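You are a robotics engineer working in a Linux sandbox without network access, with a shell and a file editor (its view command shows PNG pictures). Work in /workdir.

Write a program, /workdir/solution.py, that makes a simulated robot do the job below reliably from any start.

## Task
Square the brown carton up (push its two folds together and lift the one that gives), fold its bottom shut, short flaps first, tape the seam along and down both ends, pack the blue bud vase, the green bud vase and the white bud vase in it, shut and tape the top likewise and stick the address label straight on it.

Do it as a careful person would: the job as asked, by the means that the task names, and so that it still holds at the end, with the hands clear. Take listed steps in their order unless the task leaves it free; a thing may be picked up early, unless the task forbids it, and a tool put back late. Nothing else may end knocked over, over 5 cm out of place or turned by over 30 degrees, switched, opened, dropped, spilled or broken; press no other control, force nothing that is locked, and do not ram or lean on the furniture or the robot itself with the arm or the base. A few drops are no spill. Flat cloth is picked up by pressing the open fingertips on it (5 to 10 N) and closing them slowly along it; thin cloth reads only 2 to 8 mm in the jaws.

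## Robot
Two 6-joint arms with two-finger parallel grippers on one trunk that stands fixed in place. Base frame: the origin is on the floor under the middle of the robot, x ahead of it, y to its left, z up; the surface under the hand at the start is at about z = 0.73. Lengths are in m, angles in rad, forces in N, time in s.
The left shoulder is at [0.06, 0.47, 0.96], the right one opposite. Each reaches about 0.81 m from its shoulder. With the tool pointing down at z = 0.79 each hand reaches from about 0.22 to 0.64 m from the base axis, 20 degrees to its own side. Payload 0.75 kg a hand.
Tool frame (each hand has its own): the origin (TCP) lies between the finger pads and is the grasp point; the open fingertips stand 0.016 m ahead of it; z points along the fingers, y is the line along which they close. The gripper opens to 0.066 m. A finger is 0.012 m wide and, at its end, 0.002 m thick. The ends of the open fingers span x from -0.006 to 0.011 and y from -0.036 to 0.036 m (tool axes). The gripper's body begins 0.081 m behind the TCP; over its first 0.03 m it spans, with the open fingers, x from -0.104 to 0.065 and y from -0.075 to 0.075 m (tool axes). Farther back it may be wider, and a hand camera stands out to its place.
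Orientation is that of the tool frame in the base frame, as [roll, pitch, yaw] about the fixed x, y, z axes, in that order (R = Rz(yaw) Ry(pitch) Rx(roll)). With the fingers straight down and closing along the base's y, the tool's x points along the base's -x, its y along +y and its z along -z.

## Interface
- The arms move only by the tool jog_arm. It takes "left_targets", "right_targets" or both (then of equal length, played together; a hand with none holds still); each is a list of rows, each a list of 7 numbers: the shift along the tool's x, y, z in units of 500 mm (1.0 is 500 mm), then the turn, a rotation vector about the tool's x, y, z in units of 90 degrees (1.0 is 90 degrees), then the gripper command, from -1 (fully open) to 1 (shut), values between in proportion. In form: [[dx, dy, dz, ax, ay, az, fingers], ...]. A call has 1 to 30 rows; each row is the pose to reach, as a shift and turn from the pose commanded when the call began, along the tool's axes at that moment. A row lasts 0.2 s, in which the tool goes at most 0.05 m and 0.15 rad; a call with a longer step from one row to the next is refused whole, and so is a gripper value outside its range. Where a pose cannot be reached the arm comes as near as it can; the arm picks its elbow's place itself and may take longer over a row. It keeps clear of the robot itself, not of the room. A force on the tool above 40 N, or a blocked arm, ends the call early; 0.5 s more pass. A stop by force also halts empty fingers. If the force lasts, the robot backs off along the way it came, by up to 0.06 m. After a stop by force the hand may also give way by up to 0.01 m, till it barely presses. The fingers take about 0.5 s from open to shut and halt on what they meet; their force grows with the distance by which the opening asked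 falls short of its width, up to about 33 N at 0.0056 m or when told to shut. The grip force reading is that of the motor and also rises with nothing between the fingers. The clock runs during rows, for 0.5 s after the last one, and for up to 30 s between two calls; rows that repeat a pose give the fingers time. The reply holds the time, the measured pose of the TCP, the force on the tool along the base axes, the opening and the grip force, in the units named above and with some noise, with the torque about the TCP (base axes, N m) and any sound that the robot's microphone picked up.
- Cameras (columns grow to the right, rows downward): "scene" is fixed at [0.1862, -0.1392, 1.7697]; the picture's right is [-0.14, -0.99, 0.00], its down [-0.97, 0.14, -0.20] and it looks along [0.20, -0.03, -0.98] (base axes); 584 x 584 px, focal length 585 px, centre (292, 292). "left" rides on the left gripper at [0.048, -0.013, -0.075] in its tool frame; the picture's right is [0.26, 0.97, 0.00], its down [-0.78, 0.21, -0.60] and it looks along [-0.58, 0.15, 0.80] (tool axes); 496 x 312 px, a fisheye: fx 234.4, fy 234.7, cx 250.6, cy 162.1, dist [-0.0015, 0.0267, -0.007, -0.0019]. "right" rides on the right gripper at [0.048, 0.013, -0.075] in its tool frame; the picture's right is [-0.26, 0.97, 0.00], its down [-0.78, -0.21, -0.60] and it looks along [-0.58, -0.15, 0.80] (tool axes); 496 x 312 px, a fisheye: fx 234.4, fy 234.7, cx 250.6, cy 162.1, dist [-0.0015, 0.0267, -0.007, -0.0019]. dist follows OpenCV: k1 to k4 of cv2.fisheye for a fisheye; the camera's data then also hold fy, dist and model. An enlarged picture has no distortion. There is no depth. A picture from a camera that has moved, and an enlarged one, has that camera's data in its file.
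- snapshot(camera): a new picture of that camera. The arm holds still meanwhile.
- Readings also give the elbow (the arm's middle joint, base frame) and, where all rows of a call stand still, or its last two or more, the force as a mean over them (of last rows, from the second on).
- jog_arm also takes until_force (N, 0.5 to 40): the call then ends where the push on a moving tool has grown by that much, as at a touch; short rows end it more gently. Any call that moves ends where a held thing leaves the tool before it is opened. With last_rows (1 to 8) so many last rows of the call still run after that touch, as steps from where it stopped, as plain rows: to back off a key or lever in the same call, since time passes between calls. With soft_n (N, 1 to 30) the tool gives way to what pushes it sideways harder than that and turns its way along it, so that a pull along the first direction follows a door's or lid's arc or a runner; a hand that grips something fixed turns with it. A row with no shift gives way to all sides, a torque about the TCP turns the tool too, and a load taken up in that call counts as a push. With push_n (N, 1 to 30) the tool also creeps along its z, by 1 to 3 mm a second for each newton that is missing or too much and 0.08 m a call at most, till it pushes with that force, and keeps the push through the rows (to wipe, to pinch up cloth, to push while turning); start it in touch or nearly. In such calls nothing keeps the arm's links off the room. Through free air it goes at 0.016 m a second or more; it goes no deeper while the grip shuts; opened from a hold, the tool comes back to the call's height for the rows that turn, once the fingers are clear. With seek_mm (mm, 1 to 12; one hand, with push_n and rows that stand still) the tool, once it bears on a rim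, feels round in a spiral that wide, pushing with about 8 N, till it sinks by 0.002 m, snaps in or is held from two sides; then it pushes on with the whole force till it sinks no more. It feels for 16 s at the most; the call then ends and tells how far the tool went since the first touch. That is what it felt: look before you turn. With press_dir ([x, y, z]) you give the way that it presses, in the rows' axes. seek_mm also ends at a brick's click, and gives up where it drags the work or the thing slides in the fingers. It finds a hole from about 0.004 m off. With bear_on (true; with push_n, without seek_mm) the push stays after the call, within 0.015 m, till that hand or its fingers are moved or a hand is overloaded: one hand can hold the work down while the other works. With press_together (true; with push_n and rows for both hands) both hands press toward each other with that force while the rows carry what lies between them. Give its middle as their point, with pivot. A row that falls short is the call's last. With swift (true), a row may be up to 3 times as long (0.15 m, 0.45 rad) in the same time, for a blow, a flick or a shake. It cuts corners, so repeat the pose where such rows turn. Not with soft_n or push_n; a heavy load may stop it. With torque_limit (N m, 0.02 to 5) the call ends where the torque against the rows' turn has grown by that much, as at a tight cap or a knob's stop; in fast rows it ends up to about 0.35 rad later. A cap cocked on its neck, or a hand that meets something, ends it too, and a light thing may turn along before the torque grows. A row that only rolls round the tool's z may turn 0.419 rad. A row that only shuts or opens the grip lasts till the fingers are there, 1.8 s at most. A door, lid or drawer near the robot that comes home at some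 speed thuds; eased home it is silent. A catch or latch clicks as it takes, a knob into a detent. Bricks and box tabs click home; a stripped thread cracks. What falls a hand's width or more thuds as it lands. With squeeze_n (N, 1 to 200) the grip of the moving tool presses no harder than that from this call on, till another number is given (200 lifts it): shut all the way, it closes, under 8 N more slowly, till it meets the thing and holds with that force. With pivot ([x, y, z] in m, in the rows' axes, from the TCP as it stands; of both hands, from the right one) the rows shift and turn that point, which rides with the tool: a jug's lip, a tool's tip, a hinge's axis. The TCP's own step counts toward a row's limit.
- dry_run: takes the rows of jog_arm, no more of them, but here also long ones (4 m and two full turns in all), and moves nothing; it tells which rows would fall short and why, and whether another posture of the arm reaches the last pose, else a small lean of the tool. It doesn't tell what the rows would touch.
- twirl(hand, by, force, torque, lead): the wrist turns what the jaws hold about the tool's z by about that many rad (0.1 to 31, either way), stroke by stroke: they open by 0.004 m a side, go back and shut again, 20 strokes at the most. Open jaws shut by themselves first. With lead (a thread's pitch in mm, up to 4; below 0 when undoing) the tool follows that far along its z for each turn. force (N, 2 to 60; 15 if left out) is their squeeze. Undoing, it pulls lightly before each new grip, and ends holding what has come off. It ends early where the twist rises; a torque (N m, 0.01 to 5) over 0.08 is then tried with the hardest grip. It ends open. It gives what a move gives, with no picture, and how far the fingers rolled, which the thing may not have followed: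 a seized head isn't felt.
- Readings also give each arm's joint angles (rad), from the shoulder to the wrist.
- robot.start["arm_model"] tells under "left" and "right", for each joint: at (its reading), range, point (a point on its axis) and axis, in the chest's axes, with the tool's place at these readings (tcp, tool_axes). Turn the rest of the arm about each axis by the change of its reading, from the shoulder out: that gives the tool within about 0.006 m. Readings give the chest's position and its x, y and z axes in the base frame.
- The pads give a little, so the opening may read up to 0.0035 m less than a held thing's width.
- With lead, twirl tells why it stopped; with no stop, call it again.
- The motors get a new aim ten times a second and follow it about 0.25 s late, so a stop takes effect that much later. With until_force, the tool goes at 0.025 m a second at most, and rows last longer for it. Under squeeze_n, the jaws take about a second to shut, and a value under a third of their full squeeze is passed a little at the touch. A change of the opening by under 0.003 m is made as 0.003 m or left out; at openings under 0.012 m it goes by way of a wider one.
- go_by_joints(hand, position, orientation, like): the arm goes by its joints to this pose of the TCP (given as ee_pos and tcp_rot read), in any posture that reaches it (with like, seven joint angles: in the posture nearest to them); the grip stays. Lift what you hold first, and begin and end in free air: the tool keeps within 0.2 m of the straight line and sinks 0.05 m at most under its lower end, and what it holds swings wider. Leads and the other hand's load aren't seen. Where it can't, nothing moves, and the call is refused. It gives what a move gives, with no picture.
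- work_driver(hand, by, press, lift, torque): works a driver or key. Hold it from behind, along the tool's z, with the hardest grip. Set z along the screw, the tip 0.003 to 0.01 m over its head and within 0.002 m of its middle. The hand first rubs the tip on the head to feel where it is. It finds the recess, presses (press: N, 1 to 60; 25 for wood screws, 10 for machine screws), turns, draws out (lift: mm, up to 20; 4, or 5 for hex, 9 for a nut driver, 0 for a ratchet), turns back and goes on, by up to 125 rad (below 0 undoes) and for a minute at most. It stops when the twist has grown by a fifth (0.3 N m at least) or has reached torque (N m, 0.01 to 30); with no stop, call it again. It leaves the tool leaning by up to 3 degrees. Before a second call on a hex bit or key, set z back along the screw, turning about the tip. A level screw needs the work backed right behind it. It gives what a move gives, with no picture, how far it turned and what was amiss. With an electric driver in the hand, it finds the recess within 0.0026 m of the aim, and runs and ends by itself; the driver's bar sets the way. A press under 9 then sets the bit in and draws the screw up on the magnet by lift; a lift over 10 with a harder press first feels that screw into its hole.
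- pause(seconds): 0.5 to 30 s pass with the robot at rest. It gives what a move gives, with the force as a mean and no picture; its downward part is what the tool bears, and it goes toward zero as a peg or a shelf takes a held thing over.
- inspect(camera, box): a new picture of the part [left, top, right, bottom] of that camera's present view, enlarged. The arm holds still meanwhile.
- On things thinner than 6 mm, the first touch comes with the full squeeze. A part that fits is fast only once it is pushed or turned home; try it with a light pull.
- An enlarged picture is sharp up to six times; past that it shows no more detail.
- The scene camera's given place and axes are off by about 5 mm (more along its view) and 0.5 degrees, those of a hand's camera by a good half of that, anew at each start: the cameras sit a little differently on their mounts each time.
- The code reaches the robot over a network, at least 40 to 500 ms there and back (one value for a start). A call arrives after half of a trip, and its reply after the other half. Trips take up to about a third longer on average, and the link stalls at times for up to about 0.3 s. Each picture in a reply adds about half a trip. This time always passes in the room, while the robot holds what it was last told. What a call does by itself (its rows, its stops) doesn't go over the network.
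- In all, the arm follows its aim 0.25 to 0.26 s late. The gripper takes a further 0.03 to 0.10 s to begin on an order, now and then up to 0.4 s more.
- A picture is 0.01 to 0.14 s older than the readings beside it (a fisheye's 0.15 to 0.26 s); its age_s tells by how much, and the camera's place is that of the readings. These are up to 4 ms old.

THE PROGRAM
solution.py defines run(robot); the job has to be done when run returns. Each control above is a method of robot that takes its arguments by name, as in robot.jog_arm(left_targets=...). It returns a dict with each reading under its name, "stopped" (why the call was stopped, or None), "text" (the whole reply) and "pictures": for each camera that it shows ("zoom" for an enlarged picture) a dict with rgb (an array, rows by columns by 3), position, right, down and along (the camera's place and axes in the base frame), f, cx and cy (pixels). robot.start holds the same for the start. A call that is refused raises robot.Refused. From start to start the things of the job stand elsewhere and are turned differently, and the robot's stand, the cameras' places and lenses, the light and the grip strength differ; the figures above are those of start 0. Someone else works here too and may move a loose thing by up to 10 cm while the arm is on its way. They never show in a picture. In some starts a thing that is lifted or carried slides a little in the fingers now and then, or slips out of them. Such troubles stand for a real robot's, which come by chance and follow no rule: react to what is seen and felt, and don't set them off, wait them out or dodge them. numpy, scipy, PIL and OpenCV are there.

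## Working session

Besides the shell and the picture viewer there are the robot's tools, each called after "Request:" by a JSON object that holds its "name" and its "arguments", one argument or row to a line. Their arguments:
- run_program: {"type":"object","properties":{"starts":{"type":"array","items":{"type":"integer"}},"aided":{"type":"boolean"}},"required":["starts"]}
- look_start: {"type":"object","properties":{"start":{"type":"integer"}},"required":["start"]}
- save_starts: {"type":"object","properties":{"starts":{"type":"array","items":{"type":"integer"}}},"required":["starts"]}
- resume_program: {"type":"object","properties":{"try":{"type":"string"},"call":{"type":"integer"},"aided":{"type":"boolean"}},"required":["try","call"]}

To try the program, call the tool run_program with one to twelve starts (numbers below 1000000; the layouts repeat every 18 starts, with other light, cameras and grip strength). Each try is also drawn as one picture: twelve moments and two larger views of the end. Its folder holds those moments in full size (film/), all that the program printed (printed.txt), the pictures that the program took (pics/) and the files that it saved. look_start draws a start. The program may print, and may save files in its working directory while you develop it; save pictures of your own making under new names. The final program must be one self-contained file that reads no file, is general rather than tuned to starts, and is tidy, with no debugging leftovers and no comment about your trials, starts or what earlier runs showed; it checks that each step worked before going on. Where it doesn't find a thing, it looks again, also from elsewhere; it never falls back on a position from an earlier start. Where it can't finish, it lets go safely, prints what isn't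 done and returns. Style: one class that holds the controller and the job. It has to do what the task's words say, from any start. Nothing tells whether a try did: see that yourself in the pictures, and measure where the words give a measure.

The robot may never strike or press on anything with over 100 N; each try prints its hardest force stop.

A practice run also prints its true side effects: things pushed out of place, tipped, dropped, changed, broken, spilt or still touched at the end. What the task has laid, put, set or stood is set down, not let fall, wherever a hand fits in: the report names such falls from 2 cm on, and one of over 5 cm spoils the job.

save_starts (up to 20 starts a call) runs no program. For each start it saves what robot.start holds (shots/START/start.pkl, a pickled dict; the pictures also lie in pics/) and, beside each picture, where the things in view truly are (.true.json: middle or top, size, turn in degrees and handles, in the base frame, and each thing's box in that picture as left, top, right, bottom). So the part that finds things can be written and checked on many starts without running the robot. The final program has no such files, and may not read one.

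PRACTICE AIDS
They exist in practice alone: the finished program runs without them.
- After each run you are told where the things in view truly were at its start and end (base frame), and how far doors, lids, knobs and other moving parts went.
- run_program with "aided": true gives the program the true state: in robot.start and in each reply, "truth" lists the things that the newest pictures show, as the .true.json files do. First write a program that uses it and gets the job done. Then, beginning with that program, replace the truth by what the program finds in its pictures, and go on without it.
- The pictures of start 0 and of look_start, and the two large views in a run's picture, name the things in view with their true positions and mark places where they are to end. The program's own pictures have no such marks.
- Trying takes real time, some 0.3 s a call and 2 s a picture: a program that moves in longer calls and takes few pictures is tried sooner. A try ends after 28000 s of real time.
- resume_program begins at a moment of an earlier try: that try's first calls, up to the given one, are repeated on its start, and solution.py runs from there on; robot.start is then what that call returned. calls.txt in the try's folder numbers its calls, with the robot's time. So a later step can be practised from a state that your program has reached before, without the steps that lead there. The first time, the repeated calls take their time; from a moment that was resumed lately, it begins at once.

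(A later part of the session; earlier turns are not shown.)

```bash
cd /workdir/src; cat 6_control.py
```

```text
# ---------------------------------------------------------------- controller and job

class Trouble(Exception):
    """A step did not go as planned."""


# What an arm was last told: the joint readings aimed at, the way each joint last ran, the push and the pose sent.
Order = namedtuple('Order', 'aim sense push sent')
COLOURS = ('blue', 'green', 'white')
# The angles that the short and the long flaps may have: open, sprung back or shut.
FLAP_STATES = ((0, 0), (55, 0), (86, 0), (88, 55), (90, 90))
BOARD_SLIDE = 0.041
NO_PUSH = np.zeros(3)
# What a hand holds: its name, mass, centre of weight and outer points, and the hand's pose in that thing's frame.
Load = namedtuple('Load', 'name mass centre points grasp')
NO_LOAD = Load(None, 0.0, np.zeros(3), np.zeros((0, 3)), np.eye(4))


class Packer:
    def __init__(self, robot):
        self.robot = robot
        self.q, self.opening, self.heard = {}, {}, []
        self.read(robot.start)
        self.errors = np.zeros(len(ERROR_SPREAD))
        self.order = {side: Order(q, np.zeros(6), NO_PUSH, forward(side, q)) for side, q in self.q.items()}
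        self.leads = {side: np.zeros((2, 6)) for side in SIDES}
        self.grip = {side: WIDE for side in SIDES}
        self.load = {side: NO_LOAD for side in SIDES}
        self.whites = {camera: [] for camera in ERRORS}
        self.scene = None
        self.blocks = {'robot': BODY, 'easel': [EASEL], 'unknown': [UNKNOWN]}
        self.sightings, self.places, self.vases = [], [], {}
        self.tube = self.box = self.board = self.board_home = self.label = self.gun = self.edge = self.site = None
        self.watched = self.peeling = self.gun_home = self.fallen = None
        self.lifted = self.upright = self.stands = self.retrying = False

    # ------------------------------------------------------------ moving

    def read(self, reply):
        for side in SIDES:
            self.q[side] = np.delete(np.array(reply[side + '_joint angles'], float), 2)
            self.opening[side] = reply[side + '_opening']
        self.heard += re.findall(r'heard:.*', reply['text'])
        return reply

    def offsets(self, side):
        return self.errors[ERRORS[side]][:6]

    def at(self, side):
        return forward(side, self.q[side] + self.offsets(side))

    def goal(self, side):
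        return forward(side, self.order[side].aim + self.offsets(side))

    def next_order(self, side, last, aim, push):
        """The order that brings the soft joints to an aim, against their friction, the weights and a push."""
        sense = np.clip(last.sense + (aim - last.aim) / 0.002, -1, 1)
        sag, bend = (give(side, aim, force, self.load[side][1:3]) for force in (NO_PUSH, push))
        friction = sense * (JOINT_FRICTION + LOAD_FRICTION * np.abs(sag))
        lead = (self.leads[side][0] * (1 - sense) + self.leads[side][1] * (1 + sense)) / 2
        sent = np.clip(aim + bend + friction + lead, JOINT_LOW + 0.01, JOINT_HIGH - 0.01)
        return Order(aim, sense, push, forward(side, sent))

    def learn(self, side, run):
        """Corrects the leads of the joints that have just run through free air."""
        miss = np.clip(self.order[side].aim - self.q[side], -0.008, 0.008)
        self.leads[side] += 0.6 * miss * np.array([run < -0.005, run > 0.005])

    def send_by_joints(self, side, order):
        reply = self.read(self.robot.go_by_joints(
            hand=side, position=order.sent[:3, 3].tolist(), like=np.insert(order.aim, 2, 0).tolist(),
            orientation=Rotation.from_matrix(order.sent[:3, :3]).as_euler('xyz').tolist()))
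        self.order[side] = order
        return reply

    def resume(self):
        """After a stop the robot has dropped its commands, so both arms take up their orders again."""
        for side in SIDES:
            self.send_by_joints(side, self.order[side])

    def check_loads(self, reply):
        for side, load in self.load.items():
            slipped = f'({side} hand): the held thing left' in reply['text'] and self.grip[side] == 0
            if slipped or load.mass and self.opening[side] < 0.008:
                self.load[side], self.fallen = NO_LOAD, apply(self.at(side), load.centre)
                self.order[side] = self.next_order(side, self.order[side], self.q[side], NO_PUSH)
                self.resume()
                raise Trouble(f'the {side} hand has lost its hold')

    @staticmethod
    def as_row(step, opening):
        return np.r_[step[:3, 3] / 0.5, rotation_vector(step[:3, :3]) / (90 * DEG), 1 - 2 * opening / WIDE].tolist()

    def play(self, orders, grips=(), **options):
        """Plays equally long lists of orders as rows, and goes on once after a stop."""
        done, stops, count = 0, 0, len(next(iter(orders.values())))
        before = dict(self.grip)
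        self.grip.update(grips)
        openings = {side: np.linspace(before[side], self.grip[side], count + 1)[1:] for side in orders}
        while done < count:
            rows = {}
            for side in orders:
                steps = [inverse(self.order[side].sent) @ order.sent for order in orders[side][done:done + 30]]
                rows[side + '_targets'] = list(map(self.as_row, steps, openings[side][done:]))
            reply = self.read(self.robot.jog_arm(**rows, **options))
            short = re.search(r'out of reach.*?row (\d+)', reply['text'])
            row = short or re.search(r'in row (\d+)', reply['text'])
            played = max(int(row.group(1)) - 3 if row else 0, 0) if short or reply['stopped'] else 30
            done = min(done + played, count)
            if played:
                self.order.update({side: orders[side][done - 1] for side in orders})
            self.check_loads(reply)
            if short or reply['stopped']:
                stops += 1
                self.resume()
            if short:
                self.blocks['robot'] = [(T, half + 0.006) for T, half in self.blocks['robot']]
                raise Trouble('an arm fell short of a pose')
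            if stops > 1:
                raise Trouble('an arm was stopped: ' + str(reply['stopped']))

    def glide(self, step=0.03, grips=(), free=False, **paths):
        """Moves the hands in step along straight lines through poses, each alone or paired with a push."""
        paths = {side: path if isinstance(path, list) else [path] for side, path in paths.items()}
        poses, pushes = {side: [self.goal(side)] for side in paths}, {side: [self.order[side].push] for side in paths}
        for k in range(max(map(len, paths.values()))):
            ends = {side: split(path[min(k, len(path) - 1)]) for side, path in paths.items()}
            count = 1 + int(max(max(*np.divide(apart(poses[side][-1], T), (step, 0.1)),
                                    norm(push - pushes[side][-1]) / 5)
                                for side, (T, push) in ends.items()))
            for side, (T, push) in ends.items():
                poses[side] += between(poses[side][-1], T, count)
                pushes[side] += list(np.linspace(pushes[side][-1], push, count + 1)[1:])
        orders = {}
        for side in paths:
            offsets = self.offsets(side)
            qs = follow(side, self.order[side].aim + offsets, [within_reach(side, T) for T in poses[side][1:]])
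            if qs is None or np.any(qs - offsets < JOINT_LOW - 0.1) or np.any(qs - offsets > JOINT_HIGH + 0.1):
                raise Trouble(f'the {side} arm cannot reach a pose')
            orders[side] = [self.order[side]]
            for q, push in zip(qs, pushes[side][1:]):
                orders[side].append(self.next_order(side, orders[side][-1], q - offsets, push))
        self.play(self.in_short_rows(orders), grips)
        for side in paths if free else ():
            self.learn(side, orders[side][-1].aim - orders[side][max(-4, -len(orders[side]))].aim)

    @staticmethod
    def in_short_rows(orders):
        """The orders after the first, with more between them wherever a row would be too long."""
        rows = {side: [] for side in orders}
        for k in range(1, len(next(iter(orders.values())))):
            steps = [(*apart(way[k - 1].sent, way[k].sent), np.abs(way[k].aim - way[k - 1].aim).max())
                     for way in orders.values()]
            count = 1 + int(np.divide(steps, (0.048, 0.145, 0.16)).max())
            for side, way in orders.items():
                rows[side] += [way[k]._replace(sent=T) for T in between(way[k - 1].sent, way[k].sent, count)]
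        return rows

    def settle(self, step=0.03, grips=(), **paths):
        """Glides through free air and learns from where the joints come to rest."""
        self.glide(step, grips, True, **paths)

    def fingers(self, side, opening, squeeze=200):
        """Opens or shuts a hand, and waits till shutting fingers have come to rest."""
        self.grip[side] = opening
        self.play({side: [self.order[side]] * 2}, squeeze_n=squeeze)
        before = np.inf
        while not opening and 0.001 < self.opening[side] < before - 0.0005:
            before = self.opening[side]
            self.wait(0.5)

    def hold(self, side, name, mass, centre, points, grasp):
        """Notes that a hand holds a thing, whose centre of weight and outer points are given in its own frame."""
        self.load[side] = Load(name, mass, apply(inverse(grasp), centre), apply(inverse(grasp), points), grasp)
        self.blocks.pop(name, None)

    def let_go(self, side, opening):
        self.load[side] = NO_LOAD
        with suppress(Trouble):
            self.glide(**{side: self.goal(side)})
        self.fingers(side, opening)

    def wait(self, seconds):
        self.read(self.robot.pause(seconds=seconds))

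    def obstacles(self, without=()):
        return [block for name, blocks in self.blocks.items() if name not in without for block in blocks]

    def clearances(self, side, qs):
        """Distance of an arm from each obstacle and from the other arm (rows), for postures (columns)."""
        points = np.vstack([hand_points(side, self.grip[side]), self.load[side].points])
        both = [qs if each == side else self.order[each].aim[None] + self.offsets(each) for each in SIDES]
        return np.vstack([room(side, qs, self.obstacles() + [TABLE_BLOCK], points), arm_gap(*both) + 0.01])

    def route(self, side, start, end):
        """Postures to pass on the way to the end, so that the arm comes no nearer to anything than it must."""
        needed = np.minimum(self.clearances(side, np.array([start, end])).min(axis=1), 0.025)

        def slack(stations):
            qs = np.vstack([np.linspace(a, b, 3 + int(np.abs(b - a).max() / 0.06))
                            for a, b in zip([start] + stations, stations)])
            return (self.clearances(side, qs).min(axis=1) - needed).min()

        def lifted(q, angle):
            return [np.maximum(q - angle * np.eye(6)[1], JOINT_LOW + 0.1)] if angle else []

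        lifts = sorted(itertools.product((0, 0.15, 0.35, 0.6), repeat=2), key=sum)
        best = (-np.inf, None)
        for middle, (first, last) in itertools.product(([], [PARK[side]]), lifts):
            stations = lifted(start, first) + middle + lifted(end, last) + [end]
            best = max(best, (slack(stations), stations), key=lambda pair: pair[0])
            if best[0] > -0.002:
                break
        if best[0] < -0.015:
            raise Trouble(f'the {side} arm finds no free way')
        return best[1]

    def trace(self, side, q):
        """Glides gently to a posture along the way that the joints take."""
        start = self.order[side].aim + self.offsets(side)
        qs = np.linspace(start, q, 2 + int(np.abs(q - start).max() / 0.09))
        self.settle(0.04, **{side: list(forward(side, qs[1:]))})

    def swing(self, side, q, halvings=3):
        """Goes straight by the joints to a posture, in shorter stretches where it is far or the robot refuses."""
        last, reply = self.order[side], None
        if np.abs(q - last.aim).max() < 2.6:
            with suppress(self.robot.Refused):
                reply = self.send_by_joints(side, self.next_order(side, last, q - self.offsets(side), NO_PUSH))
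                self.check_loads(reply)
        if reply is None and halvings:
            for stop in ((last.aim + self.offsets(side) + q) / 2, q):
                self.swing(side, stop, halvings - 1)
        elif reply is None:
            self.trace(side, q)
        elif reply['stopped']:
            self.order[side] = last
            self.resume()
            raise Trouble(f'the {side} arm was stopped on its way')
        else:
            self.learn(side, self.order[side].aim - last.aim)

    def ferry(self, side, q):
        """Carries a load to a posture. Rows are gentler, but only the joints' way leads through a straight wrist."""
        bends = self.order[side].aim[4], q[4]
        if np.prod(bends) > 0 and np.abs(bends).min() > 0.1:
            self.trace(side, q)
        if np.abs(self.q[side] + self.offsets(side) - q).max() > 0.15:
            self.swing(side, q)

    def travel(self, side, q, opening=None):
        if opening is not None and opening != self.grip[side]:
            self.fingers(side, opening)
        for station in self.route(side, self.order[side].aim + self.offsets(side), q):
            (self.ferry if self.load[side].mass else self.swing)(side, station)

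    def reach(self, side, poses, opening=None):
        """Travels to the first of some poses, in the posture that suits all of them."""
        qs = easiest(side, [within_reach(side, T) for T in filled(poses)])
        if ease(qs) < -0.12:
            raise Trouble(f'the {side} arm cannot reach the work')
        self.travel(side, qs[0], opening)

    def park(self, *sides):
        for side in sides or SIDES:
            self.travel(side, PARK[side] + self.offsets(side))

    # ------------------------------------------------------------ looking

    def developed(self, picture, camera):
        """A picture as a view, with its camera as it was given."""
        view = dict(picture, camera=camera, q=self.q.get(camera))
        view.update({name: np.array(picture[name], float) for name in ('position', 'right', 'down', 'along')})
        whites = self.whites[camera]
        white = table_colour(view) if len(whites) < (1 if camera == 'scene' else 5) else None
        whites += [] if white is None else [white]
        view['maps'] = tint_maps(view['rgb'], np.median(whites, axis=0) if whites else np.ones(3))
        return view

    def snapshot(self, camera):
        if camera != 'scene':
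            self.wait(0.5)
        return self.developed(self.robot.snapshot(camera=camera)['pictures'][camera], camera)

    def zoom(self, centre, half):
        """The scene camera's enlarged view of so much round a point."""
        size = np.array(self.scene['rgb'].shape[1::-1])
        span = min(half * self.scene['f'] / norm(centre - self.scene['position']), size.min() / 2)
        middle = np.clip(project(self.scene, np.asarray(centre)), span, size - span)
        box = [int(v) for v in (*(middle - span), *(middle + span))]
        return self.developed(self.robot.inspect(camera='scene', box=box)['pictures']['zoom'], 'scene')

    def true(self, *views):
        return [corrected(view, self.errors) for view in views]

    def tour(self, side, target, distance, count, pitches=(40, 55, 70, 85), facing=Z, cone=66):
        """Yields a hand's views of a point, from the nearest good posture on through postures far from each other."""
        qs = viewpoints(side, np.asarray(target), distance, pitches)
        if len(qs):
            sights = unit(apply(forward(side, qs), MOUNT[side][None])[:, 0] - target)
            qs = qs[(self.clearances(side, qs).min(axis=0) > 0.035) & (sights @ facing > np.cos(cone * DEG))]
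        weights = np.array([2, 2, 2, 1, 1.5, 0.6])
        gaps = norm((qs - self.q[side]) * weights) if len(qs) else []
        for k in range(min(count, len(qs))):
            q = qs[np.argmax(gaps) if k else np.argmin(gaps)]
            gaps = np.minimum(gaps if k else np.inf, norm((qs - q) * weights))
            self.travel(side, q, None if self.load[side].name else WIDE)
            yield self.snapshot(side)
```

```bash
cd /workdir/src; sed -n 395,652p 8_stages.py; cat 9_job.py
```

```text
        self.run_gun(0.006, (0.097, height, 55, 2, 3), (0.1, height + 0.008, 50),
                     (ROLLER_OUT + 0.02, height + 0.004, 40))
        hop = (-0.053, 0), (-0.053, 0.015), (-0.028, 0.015), (-0.028, 0)
        self.glide(0.008, left=carry(frame, [holding_aside(*spot) for spot in hop]))
        self.glide(left=carry(frame, [holding_aside(-0.028, 0, 17), holding_aside(-0.028, 0, 17, 2)]))
        self.rep('in')  # dev
        self.end_tape()
        self.rep('ended')  # dev
        self.glide(left=carry(frame, [holding_aside(-0.028), holding_aside(-0.03, 0.02), holding_aside(-0.15, 0.08)]))
        self.glide(right=carry(frame, [gun_at(0.12, 0.06, 70, 0.03) @ self.grasp]))
        self.measure_grasp()

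    # ------------------------------------------------------------ moving the standing carton

    def clamp(self, y, z, site):
        """Clamps the carton by its end walls and slides it to a site. Gives its frame there."""
        frame = self.bring({side: [clamping(side, y, z, 0.014), clamping(side, y, z)] for side in SIDES})
        self.both(frame, 0.004, clamping, (y, z), (y, z, 0, CLAMP))
        frames = [standing(place, self.upright) for place in np.linspace(self.box[:3], site, 6)]
        self.glide(0.008, **{side: [carry(each, [clamping(side, y, z, 0, CLAMP)])[0] for each in frames]
                             for side in SIDES})
        self.box[:3] = site
        self.note_carton(box_shape(self.box, self.upright), self.box)
        return frames[-1]

    def tow(self):
        """Draws the carton to its site by a long flap, with whichever hand reaches it best."""
        def margins(hold):
            yield 0.02 - 0.0002 * abs(hold[3]) if abs(self.box[4 + hold[1]]) < 25 * DEG else -1
            yield leeway(hold[0], towing_way(self.box, self.site, self.upright, *hold[1:]), WIDE,
                         self.obstacles(['carton']))

        (side, *hold), margin = best_of(itertools.product(SIDES, (FRONT, BACK), (-90, 90), (0, 18, -18)), margins)
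        self.note('tow', side, hold, margin)  # dev
        if margin > -0.005:
            way = towing_way(self.box, self.site, self.upright, *hold)
            self.reach(side, way, WIDE)
            self.settle(0.012, **{side: way[1]})
            self.pinch_flap(side)
            self.glide(0.01, **{side: way[2:-1]})
            self.fingers(side, 0.033)
            self.glide(**{side: way[-1]})
            self.box[:3] = self.site
            self.find_box()

    def strayed(self, distance, degrees):
        return norm(self.box[:2] - self.site[:2]) > distance or abs(self.box[2] - self.site[2]) > degrees * DEG

    def place_box(self):
        """Measures the standing carton and brings it back to its site. Open at both ends, it is too weak to clamp."""
        self.find_box()
        stiff = self.upright or min(self.box[4 + NEAR], self.box[4 + FAR]) > 70 * DEG
        if self.strayed(0.04, 15) or self.strayed(0.015, 7) and not stiff:
            self.tow()
        if self.strayed(0.012, 5) and stiff:
            z = 0.005 if self.upright else -0.022
            self.both(self.clamp(0, z, self.site), 0.012, clamping, (0, z), (0, z, 0.02), (0, z + 0.1, 0.025))
            self.find_box()

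    def lay_down(self):
        """Lifts the carton by two spots near its front wall, so that it turns between them onto its back wall."""
        frame = self.clamp(0.037, -0.005, self.site)
        up, down = ((0.037, -0.005), (0.032, 0.034), (0.012, 0.049)), ((0, 0.037), (-0.021, 0.027), (-0.021, 0.005))
        self.both(frame, 0.005, clamping, *[(y, z, 0, LIFTING_CLAMP) for y, z in up])
        self.wait(5)
        self.both(frame, 0.005, clamping, *[(y, z, 0, LIFTING_CLAMP) for y, z in down])
        self.both(frame, 0.005, clamping, (-0.027, -0.004, 0, LIFTING_CLAMP), (-0.027, -0.004))
        self.both(frame, 0.008, clamping, (-0.027, 0, 0.02), (-0.02, 0.08, 0.025))
        self.upright = True
        self.note_tube(laid(self.site))

    # ------------------------------------------------------------ packing

    def look_at_vase(self, side, colour):
        """Measures a vase with the camera of the hand that is about to take it."""
        foot = vase_below(*self.true(self.snapshot(side)), self.vases[colour])
        if foot is None:
            raise Trouble(f'the {colour} vase has been moved')
        self.note('vase', colour, (foot - self.vases[colour]) * 1000)  # dev
        self.note_vase(colour, foot)

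    def take_vase(self, side, colour, heading, pitch):
        def hand(back):
            return vase_frame(self.vases[colour], heading) @ on_neck(pitch, back)

        self.reach(side, [hand(0.06), hand(0)], NECK_OPENING)
        self.look_at_vase(side, colour)
        self.settle(0.012, **{side: hand(0.027)})
        self.look_at_vase(side, colour)
        self.settle(0.006, **{side: [hand(0.018), hand(0)]})
        self.fingers(side, 0, 20)
        self.note('neck', self.opening[side])  # dev
        self.hold(side, colour, 0.1, 0.03 * Z, VASE_POINTS, on_neck(pitch))
        self.glide(0.01, **{side: raised(hand(0), 0.035)})
        self.check_vase(side)

    def check_vase(self, side):
        if not 0.016 < self.opening[side] < 0.026:
            self.let_go(side, NECK_OPENING)
            raise Trouble('a vase is not in the fingers')

    def set_vase_down(self, side, foot):
        colour, grasp = self.load[side].name, self.load[side].grasp
        pitch = -np.arcsin(grasp[2, 2]) / DEG
        down = vase_frame(foot, best_hold(side, foot, (pitch,), self.obstacles())[0][0]) @ grasp
        self.reach(side, [raised(down, 0.035), down])
        self.check_vase(side)
        self.settle(0.01, **{side: raised(down, 0.012)})
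        self.glide(0.004, **{side: raised(down, -0.002)})
        self.let_go(side, NECK_OPENING)
        self.lift_off(side)
        self.note_vase(colour, foot)

    def relay(self, colour, pitches):
        """Has the left hand bring a vase within the right one's reach."""
        foot, blocks = self.vases[colour], self.obstacles([colour])
        (heading, pitch), _ = best_hold('left', foot, (80, 70, 60), blocks)
        spot, margin = plan_relay(pitch, pitches, self.blocks['board'][0], self.edge, blocks)
        self.note('relay', spot, margin)  # dev
        if margin < 0:
            raise Trouble(f'there is no room to hand the {colour} vase on')
        self.take_vase('left', colour, heading, pitch)
        self.set_vase_down('left', spot)
        self.park('left')

    def pack_vase(self, colour):
        slot = SLOTS[COLOURS.index(colour)]
        (heading, pitch), margin = best_hold('right', self.vases[colour], slot[2], self.obstacles([colour]))
        if margin < 0.01:
            self.relay(colour, slot[2])
            (heading, pitch), _ = best_hold('right', self.vases[colour], slot[2], self.obstacles([colour]))
        self.take_vase('right', colour, heading, pitch)

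        def way(skew):
            return [standing(self.box, True) @ T @ on_neck(pitch) for T in packing_way(slot, skew)]

        skew = max((0, -5, 5, -10, 10),
                   key=lambda each: min(ease(easiest('right', way(each))), 0.15) - 0.002 * abs(each))
        self.reach('right', way(skew))
        self.check_vase('right')
        self.follow_box()
        self.settle(0.012, right=way(skew)[1:3])
        self.glide(0.005, right=way(skew)[3:])
        self.rep('down')  # dev
        self.let_go('right', 0.036)
        inward = -0.01 * np.sign(slot[0][0]) * toward(self.box[2])
        self.glide(0.01, right=[raised(way(skew)[-1], 0.02), shifted(way(skew)[2], inward)])
        self.lift_off('right', height=0.08)

    def is_packed(self, colour):
        """Looks down into the carton for a patch of a vase's glaze."""
        frame = standing(self.box, True)
        spots = apply(frame, grid(np.arange(-0.08, 0.081, 0.005), np.arange(-0.045, 0.046, 0.005), [0]))
        for view in self.tour('right', frame[:3, 3], 0.27, 3, (65, 80, 95, 110), cone=16):
            view = self.true(view)[0]
            glaze = np.nan_to_num(sample(view['maps'][colour], project(view, spots[:, None] + 0.014 * RING)))
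            self.note('packed', colour, [round(float(np.nan_to_num(sample(view['maps'][c], project(view, spots[:, None] + 0.014 * RING))).mean(axis=1).max()), 2) for c in COLOURS])  # dev
            if glaze.mean(axis=1).max() > 0.65:
                return True
        return False

    # ------------------------------------------------------------ the label

    def label_hold(self):
        """The skew with which the left hand takes the label and the pitch with which it lays it on."""
        def margins(hold):
            yield 0.0236 - 0.0001 * sum(hold)
            peeling = carry(level(*self.label[:2], LABEL_Z, self.label[2]), peeling_way(hold[0]))
            yield leeway('left', peeling, LABEL_OPENING, self.obstacles(['feeder']) + [TABLE_BLOCK])
            sticking = carry(standing(self.box, True) @ LABEL_PLACE, sticking_way(*hold))
            yield leeway('left', sticking, 0, self.obstacles(['carton']))

        return best_of(itertools.product((0, 15, 30, 45), (36, 48)), margins)[0]

    def take_label(self):
        """Pinches the end that stands out from the feeder and peels the label off."""
        self.find_label()
        self.peeling = self.label_hold()
        way = [level(*self.label[:2], LABEL_Z, self.label[2]) @ T for T in peeling_way(self.peeling[0])]
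        self.reach('left', way, LABEL_OPENING)
        views = self.true(self.snapshot('left'), self.zoom([*self.label[:2], LABEL_Z], 0.12))
        now, share, _ = refine(views, 'paper', label_shape, self.label, [0.01, 0.01, 0.05], (0.01, 0.005, 0.003))
        self.note('label near', self.peeling, (now - self.label) * [1000, 1000, 1 / DEG], share)  # dev
        if share < 0.25 or norm(now[:2] - self.label[:2]) > 0.007:
            raise Trouble('the label has been moved')
        self.settle(0.01, left=way[1])
        self.glide(0.002, {'left': 0}, left=way[2])
        self.fingers('left', 0)
        self.glide(0.006, left=way[3:])
        corners = held_label_shape([LABEL_HALF[0], 0, 0, 35 * DEG, 0])[0]
        self.hold('left', 'label', 0, 0 * Z, corners, on_label(self.peeling[0], 28, 35))

    def put_label_back(self):
        way = [level(*self.label[:2], LABEL_Z, self.label[2]) @ T for T in peeling_way(self.peeling[0])[::-1]]
        self.reach('left', way)
        self.glide(0.006, left=way[1:4])
        self.let_go('left', LABEL_OPENING)
        self.glide(0.006, left=way[4:])
        self.park('left')

    def aim_label(self, place, lean):
        """Where to bring the label that hangs over its place, given how the cameras see it sit in the fingers."""
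        def fit(views):
            found, share, _ = refine(views, 'paper', held_label_shape, guess, [0.01, 0.01, 0.1, 0.1, 0.003],
                                     (0.015, 0.008, 0.004, 0.003))
            self.note('label', (found - guess) * [1000, 1000, 1 / DEG, 1 / DEG, 1000], share)  # dev
            return found if share > 0.4 else None

        end = apply(place, LABEL_HALF * X)
        found = guess = [*end[:2], bearing(place[:3, 0]), lean * DEG, end[2] + 0.01]
        with suppress(*[Trouble] * self.retrying):
            tour = self.tour('right', end, 0.2, 3, (50, 65), unit(place[:3, 0] + Z))
            found = self.search('the held label', end, 0.12, tour, fit)
        return level(*end, guess[2]) @ inverse(level(*found[:2], end[2], found[2])) @ place

    def lay_label(self):
        """Lays the label down on the carton and has the right hand pin it while the left one lets go."""
        skew, pitch = self.peeling
        self.reach('left', carry(standing(self.box, True) @ LABEL_PLACE, sticking_way(skew, pitch)))
        place = self.follow_box() @ LABEL_PLACE
        self.settle(0.01, left=place @ on_label(skew, pitch, pitch + 7, 0, 0.01))
        way = self.aim_label(place, pitch + 7) @ np.array(sticking_way(skew, pitch))
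        self.reach('right', carry(place, [pressing(0.13, 0, 0.06), pressing(-0.04, 0)]), 0)
        self.settle(0.02, right=place @ pressing(0.04, 0, 0.05)[0])
        self.settle(0.004, left=raised(way[1], 0.01))
        self.glide(0.004, left=list(way[1:5]))
        self.press(place, [(0.036, 0), (0.01, 0)])
        self.glide(0.01, right=carry(place, [pressing(0.01, 0, 0.006), pressing(0.01, 0), pressing(0.01, 0, 0, 7)]))
        self.let_go('left', 0.008)
        self.glide(0.004, left=way[5])
        self.glide(left=raised(shifted(way[5], -0.04 * way[5][:3, 2]), 0.04))
        self.glide(0.01, right=carry(place, [pressing(0.01, 0), pressing(0.01, 0, 0.03)]))
        self.park('left')

    def smooth_label(self):
        place = standing(self.box, True) @ LABEL_PLACE
        if norm(tip_of(self.goal('right')) - place[:3, 3]) > 0.05:
            self.reach('right', carry(place, [pressing(0, 0, 0.04), pressing(-0.04, 0), pressing(0.04, 0)]), 0)
        self.press(place, itertools.product((-0.024, -0.043, 0, 0.022, 0.043), (0, -0.021, 0.021)))
        self.lift_off('right')

    def label_turn(self):
        """By how much the label on the carton is turned from the seam; None if it is not seen there."""
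        place = standing(self.box, True) @ LABEL_PLACE
        views = [*self.tour('left', place[:3, 3], 0.25, 1, (55, 70), cone=40)]
        self.park()
        views.append(self.zoom(place[:3, 3], 0.14))
        shape, guess = partial(label_shape, height=place[2, 3]), [*place[:2, 3], self.box[2]]
        start, score = seek(self.true(*views), 'paper', shape, guess, 0.025, np.arange(-20, 21, 4) * DEG, 0.003)
        found, share, _ = refine(self.true(*views), 'paper', shape, start, [0.02, 0.02, 0.1], (0.004, 0.003))
        self.note('label on', (found - guess) * [1000, 1000, 1 / DEG], score, share)  # dev
        return abs(found[2] - self.box[2]) if score > 0.18 and share > 0.4 else None

    def press(self, frame, spots):
        for x, y in spots:
            down = [pressing(x, y, 0.012), pressing(x, y), pressing(x, y, 0, 7)]
            self.glide(0.012, right=carry(frame, down + down[::-1]))

    # ------------------------------------------------------------ the job

    def square(self):
        """Opens the flat carton into a square tube that lies on a long wall."""
        if self.retrying:
            self.measure_tube()
        if abs(self.tube[3] - np.pi / 2) > 8 * DEG:
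            self.make_room()
            self.drag_flat()
            self.open_carton()
            self.find_tube()
        if abs(self.tube[3] - np.pi / 2) > 8 * DEG:
            raise Trouble('the carton is not square')

    def stand(self):
        """Stands the tube, bottom up, where both hands can work on it."""
        self.site = plan_work(self.obstacles(['carton']), self.edge)[0]
        self.note('site', self.site, min(work_margins(self.site, self.obstacles(['carton']), self.edge)))  # dev
        if self.retrying:
            self.find_carton(False)
        if not self.stands:
            self.stand_carton()
        self.find_box()

    def spread(self, lean=-6):
        """Bends the long flaps outward unless both already lean by so many degrees."""
        self.place_box()
        if max(self.box[4 + FRONT], self.box[4 + BACK]) > lean * DEG:
            self.spread_flaps()
            self.find_box()

    def shut_short(self):
        """Folds the short flaps in and checks that they stay down."""
        self.spread(-1)
        self.fold_short_flaps()
        self.find_box()
        if min(self.box[4 + NEAR], self.box[4 + FAR]) < 76 * DEG:
            raise Trouble('a short flap stands too high')

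    def shut_and_tape(self):
        """Folds the long flaps in, tapes them and checks the seam and both ends."""
        self.place_box()
        if self.retrying and self.tape_is_on():
            return
        self.fold_long_flaps()
        self.take_gun()
        self.tape_seam()
        self.put_gun()
        self.find_box()
        if not self.tape_is_on():
            raise Trouble('the tape does not cover the seam and both ends')

    def turn(self):
        """Turns the carton onto its shut bottom, by way of its back wall."""
        if self.retrying:
            self.find_carton(True)
        if not self.upright:
            self.find_box()
            self.lay_down()
            self.find_tube()
        if not self.stands:
            self.stand_carton()
        self.find_box()

    def pack(self, colour):
        """Sets a vase into the carton and checks that it is there."""
        self.place_box()
        if not (self.retrying and self.is_packed(colour)):
            self.park()
            self.find_vases(list(self.vases))
            self.park()
            self.pack_vase(colour)
            if not self.is_packed(colour):
                raise Trouble(f'the {colour} vase was not seen in the carton')
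        del self.vases[colour]
        self.blocks.pop(colour, None)

    def stick_label(self):
        """Sticks the label on a long top flap and checks that it lies straight."""
        if self.load['left'].name == 'label':
            self.find_box()
        else:
            self.place_box()
            if not self.retrying or self.label_turn() is None:
                self.take_label()
        if self.load['left'].name == 'label':
            self.lay_label()
        self.smooth_label()
        self.find_box()
        turn = self.label_turn()
        if turn is None or turn > 5 * DEG:
            raise Trouble('the label does not lie straight on the carton')

    def return_gun(self):
        """Lays the gun back if it is not in its place, and takes the hands clear."""
        if self.gun_home is not None:
            self.take_gun()
            self.put_gun()
        self.park()

    def recover(self):
        """Takes the hands clear of the work and puts back what they hold."""
        for side in ('right', 'left'):
            now = self.goal(side)
            back = shifted(now, -0.04 * now[:3, 2] * (now[2, 2] > -0.77 and not self.load[side].name))
            for rise in (0.09, 0.05, 0.02) if now[2, 3] < 0.97 else ():
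                try:
                    self.glide(0.015, **{side: [back, raised(back, rise)]})
                    break
                except Trouble:
                    continue
        for side in SIDES:
            if self.load[side].name == 'gun':
                self.put_gun()
            elif self.load[side].name in COLOURS:
                self.set_vase_down(side, self.vases[self.load[side].name])
        self.park()

    def gets_clear(self):
        """Tries a few times to recover. Tells whether that worked."""
        for _ in range(4):
            with suppress(Trouble, self.robot.Refused):
                self.recover()
                return True
        return False

    def attempt(self, name, step):
        """Does a step, and again after trouble. Tells whether it got done."""
        for tries in range(4):
            self.retrying = tries > 0
            try:
                self.keep_watch()
                step()
                return True
            except Exception as trouble:
                print(f'Trouble with {name}: {trouble}.')
                if not self.gets_clear():
                    break
        if self.load['left'].name == 'label':
            with suppress(Trouble, self.robot.Refused):
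                self.put_label_back()
        return False

    def steps(self):
        return [('looking round', self.survey),
                ('squaring the carton', self.square),
                ('standing the carton', self.stand),
                ('spreading the bottom flaps', self.spread),
                ('folding the short bottom flaps', self.shut_short),
                ('shutting and taping the bottom', self.shut_and_tape),
                ('turning the carton over', self.turn),
                ('spreading the top flaps', self.spread),
                *[(f'packing the {colour} vase', partial(self.pack, colour)) for colour in COLOURS],
                ('folding the short top flaps', self.shut_short),
                ('shutting and taping the top', self.shut_and_tape),
                ('sticking the label on', self.stick_label),
                ('laying the tape gun back', self.return_gun)]

    def work(self, first=0):
        steps = self.steps()
        for k, (name, step) in list(enumerate(steps))[first:]:
            if not self.attempt(name, step):
                print('Not done: ' + ', '.join(name for name, _ in steps[k:]) + '.')
                return
        print('The carton is packed, taped and labelled.')
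```

```bash
cd /workdir/runs/136_start4062; ls; sed -n '660,676p' calls.txt | cut -c1-330; cat printed.txt | tail -20; cd /workdir/src; cat t_util.py; cat t31.py
```

```text
calls.txt
film
film.png
log.txt
m0.pkl
m1.pkl
m2.pkl
m3.pkl
m4.pkl
m5.pkl
m6.pkl
m7.pkl
m8.pkl
m9.pkl
pics
printed.txt
shots.pkl
shots.stream
solution.py
660 969.9 s go_by_joints
661 971.0 s pause
662 971.0 s snapshot
663 972.3 s jog_arm
664 973.4 s pause
665 973.5 s snapshot
666 975.4 s jog_arm
667 977.5 s jog_arm
668 978.6 s pause
669 980.0 s jog_arm
670 982.5 s jog_arm
671 983.3 s go_by_joints
672 984.1 s go_by_joints
673 984.2 s inspect
674 985.1 s go_by_joints
675 986.8 s go_by_joints
676 987.6 s go_by_joints
TROUBLE 9 call 672 <run_path>.Trouble: the right hand has lost its hold
TROUBLE 9 call 729 <run_path>.Trouble: a vase was not found
TROUBLE 9 call 786 <run_path>.Trouble: a vase was not found
TROUBLE 9 call 843 <run_path>.Trouble: a vase was not found
end 1209.9 calls 848 real 678 step 9 MB 233
import sys,pickle,time,glob,json
sys.path.insert(0,'/workdir/dev')
from lay import things
sys.path.insert(0,'/workdir/src')
from lib import *
np.set_printoptions(precision=3,suppress=True,linewidth=200)
def prep(p,white=None):
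    p=dict(p); 
    for k in('position','right','down','along'): p[k]=np.array(p[k])
    p['maps']=tint_maps(p['rgb'],table_colour(p) if white is None else white); return p
def draw(view,solids_list,crop=None):
    im=np.ascontiguousarray(view['rgb'][:,:,::-1])
    for solids in solids_list:
        for u in outline(view,solids,0.008)[1]: cv2.circle(im,(int(u[0]),int(u[1])),1,(255,0,255),-1)
    return im
def tile(ims,cols,w,out='/workdir/view/a.png'):
    ims=[cv2.resize(i,(w,int(w*i.shape[0]/i.shape[1])),interpolation=cv2.INTER_AREA) for i in ims]; rows=[]
    for k in range(0,len(ims),cols):
        r=ims[k:k+cols]; h=max(i.shape[0] for i in r); row=np.zeros((h,w*cols,3),np.uint8)
        for j,i in enumerate(r): row[:i.shape[0],j*w:(j+1)*w]=i
        rows.append(row)
    cv2.imwrite(out,np.vstack(rows))
STARTS=list(range(18))+list(range(1001,1021))
def shots(run):
    D=pickle.load(open(f'/workdir/runs/{run}/shots.pkl','rb')); out=[]
    for v in D['shots']:
        v=dict(v); v['maps']=tint_maps(v['rgb'],v['white']); v['raw']=v; out.append(corrected(v,D['errors']))
    return out,D
def state(path): return pickle.load(open(f'/workdir/runs/{path}.pkl','rb'))
def obst(d,without=()): return [b for n,bs in d['blocks'].items() if n not in without for b in bs]
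def light(run):
    D=pickle.load(open(f'/workdir/runs/{run}/shots.pkl','rb'))
    if not D['shots']:
        with open(f'/workdir/runs/{run}/shots.stream','rb') as f:
            while f.peek(1): D['shots'].append(pickle.load(f))
    return [corrected(v,D['errors']) for v in D['shots']],D
def mapped(v): return dict(v,maps=tint_maps(v['rgb'],v['white']))
from t_util import *
import sys
V,D=light(sys.argv[1]); a,b=int(sys.argv[2]),int(sys.argv[3])
cams=sys.argv[6] if len(sys.argv)>6 else 'lrsz'
W=[v for v in V if a<=v['call']<=b and v['camera'][0] in cams]; print([(v['call'],v['camera'][0]) for v in W])
tile([draw(v,[]) for v in W],int(sys.argv[4]) if len(sys.argv)>4 else 4,int(sys.argv[5]) if len(sys.argv)>5 else 400)
```

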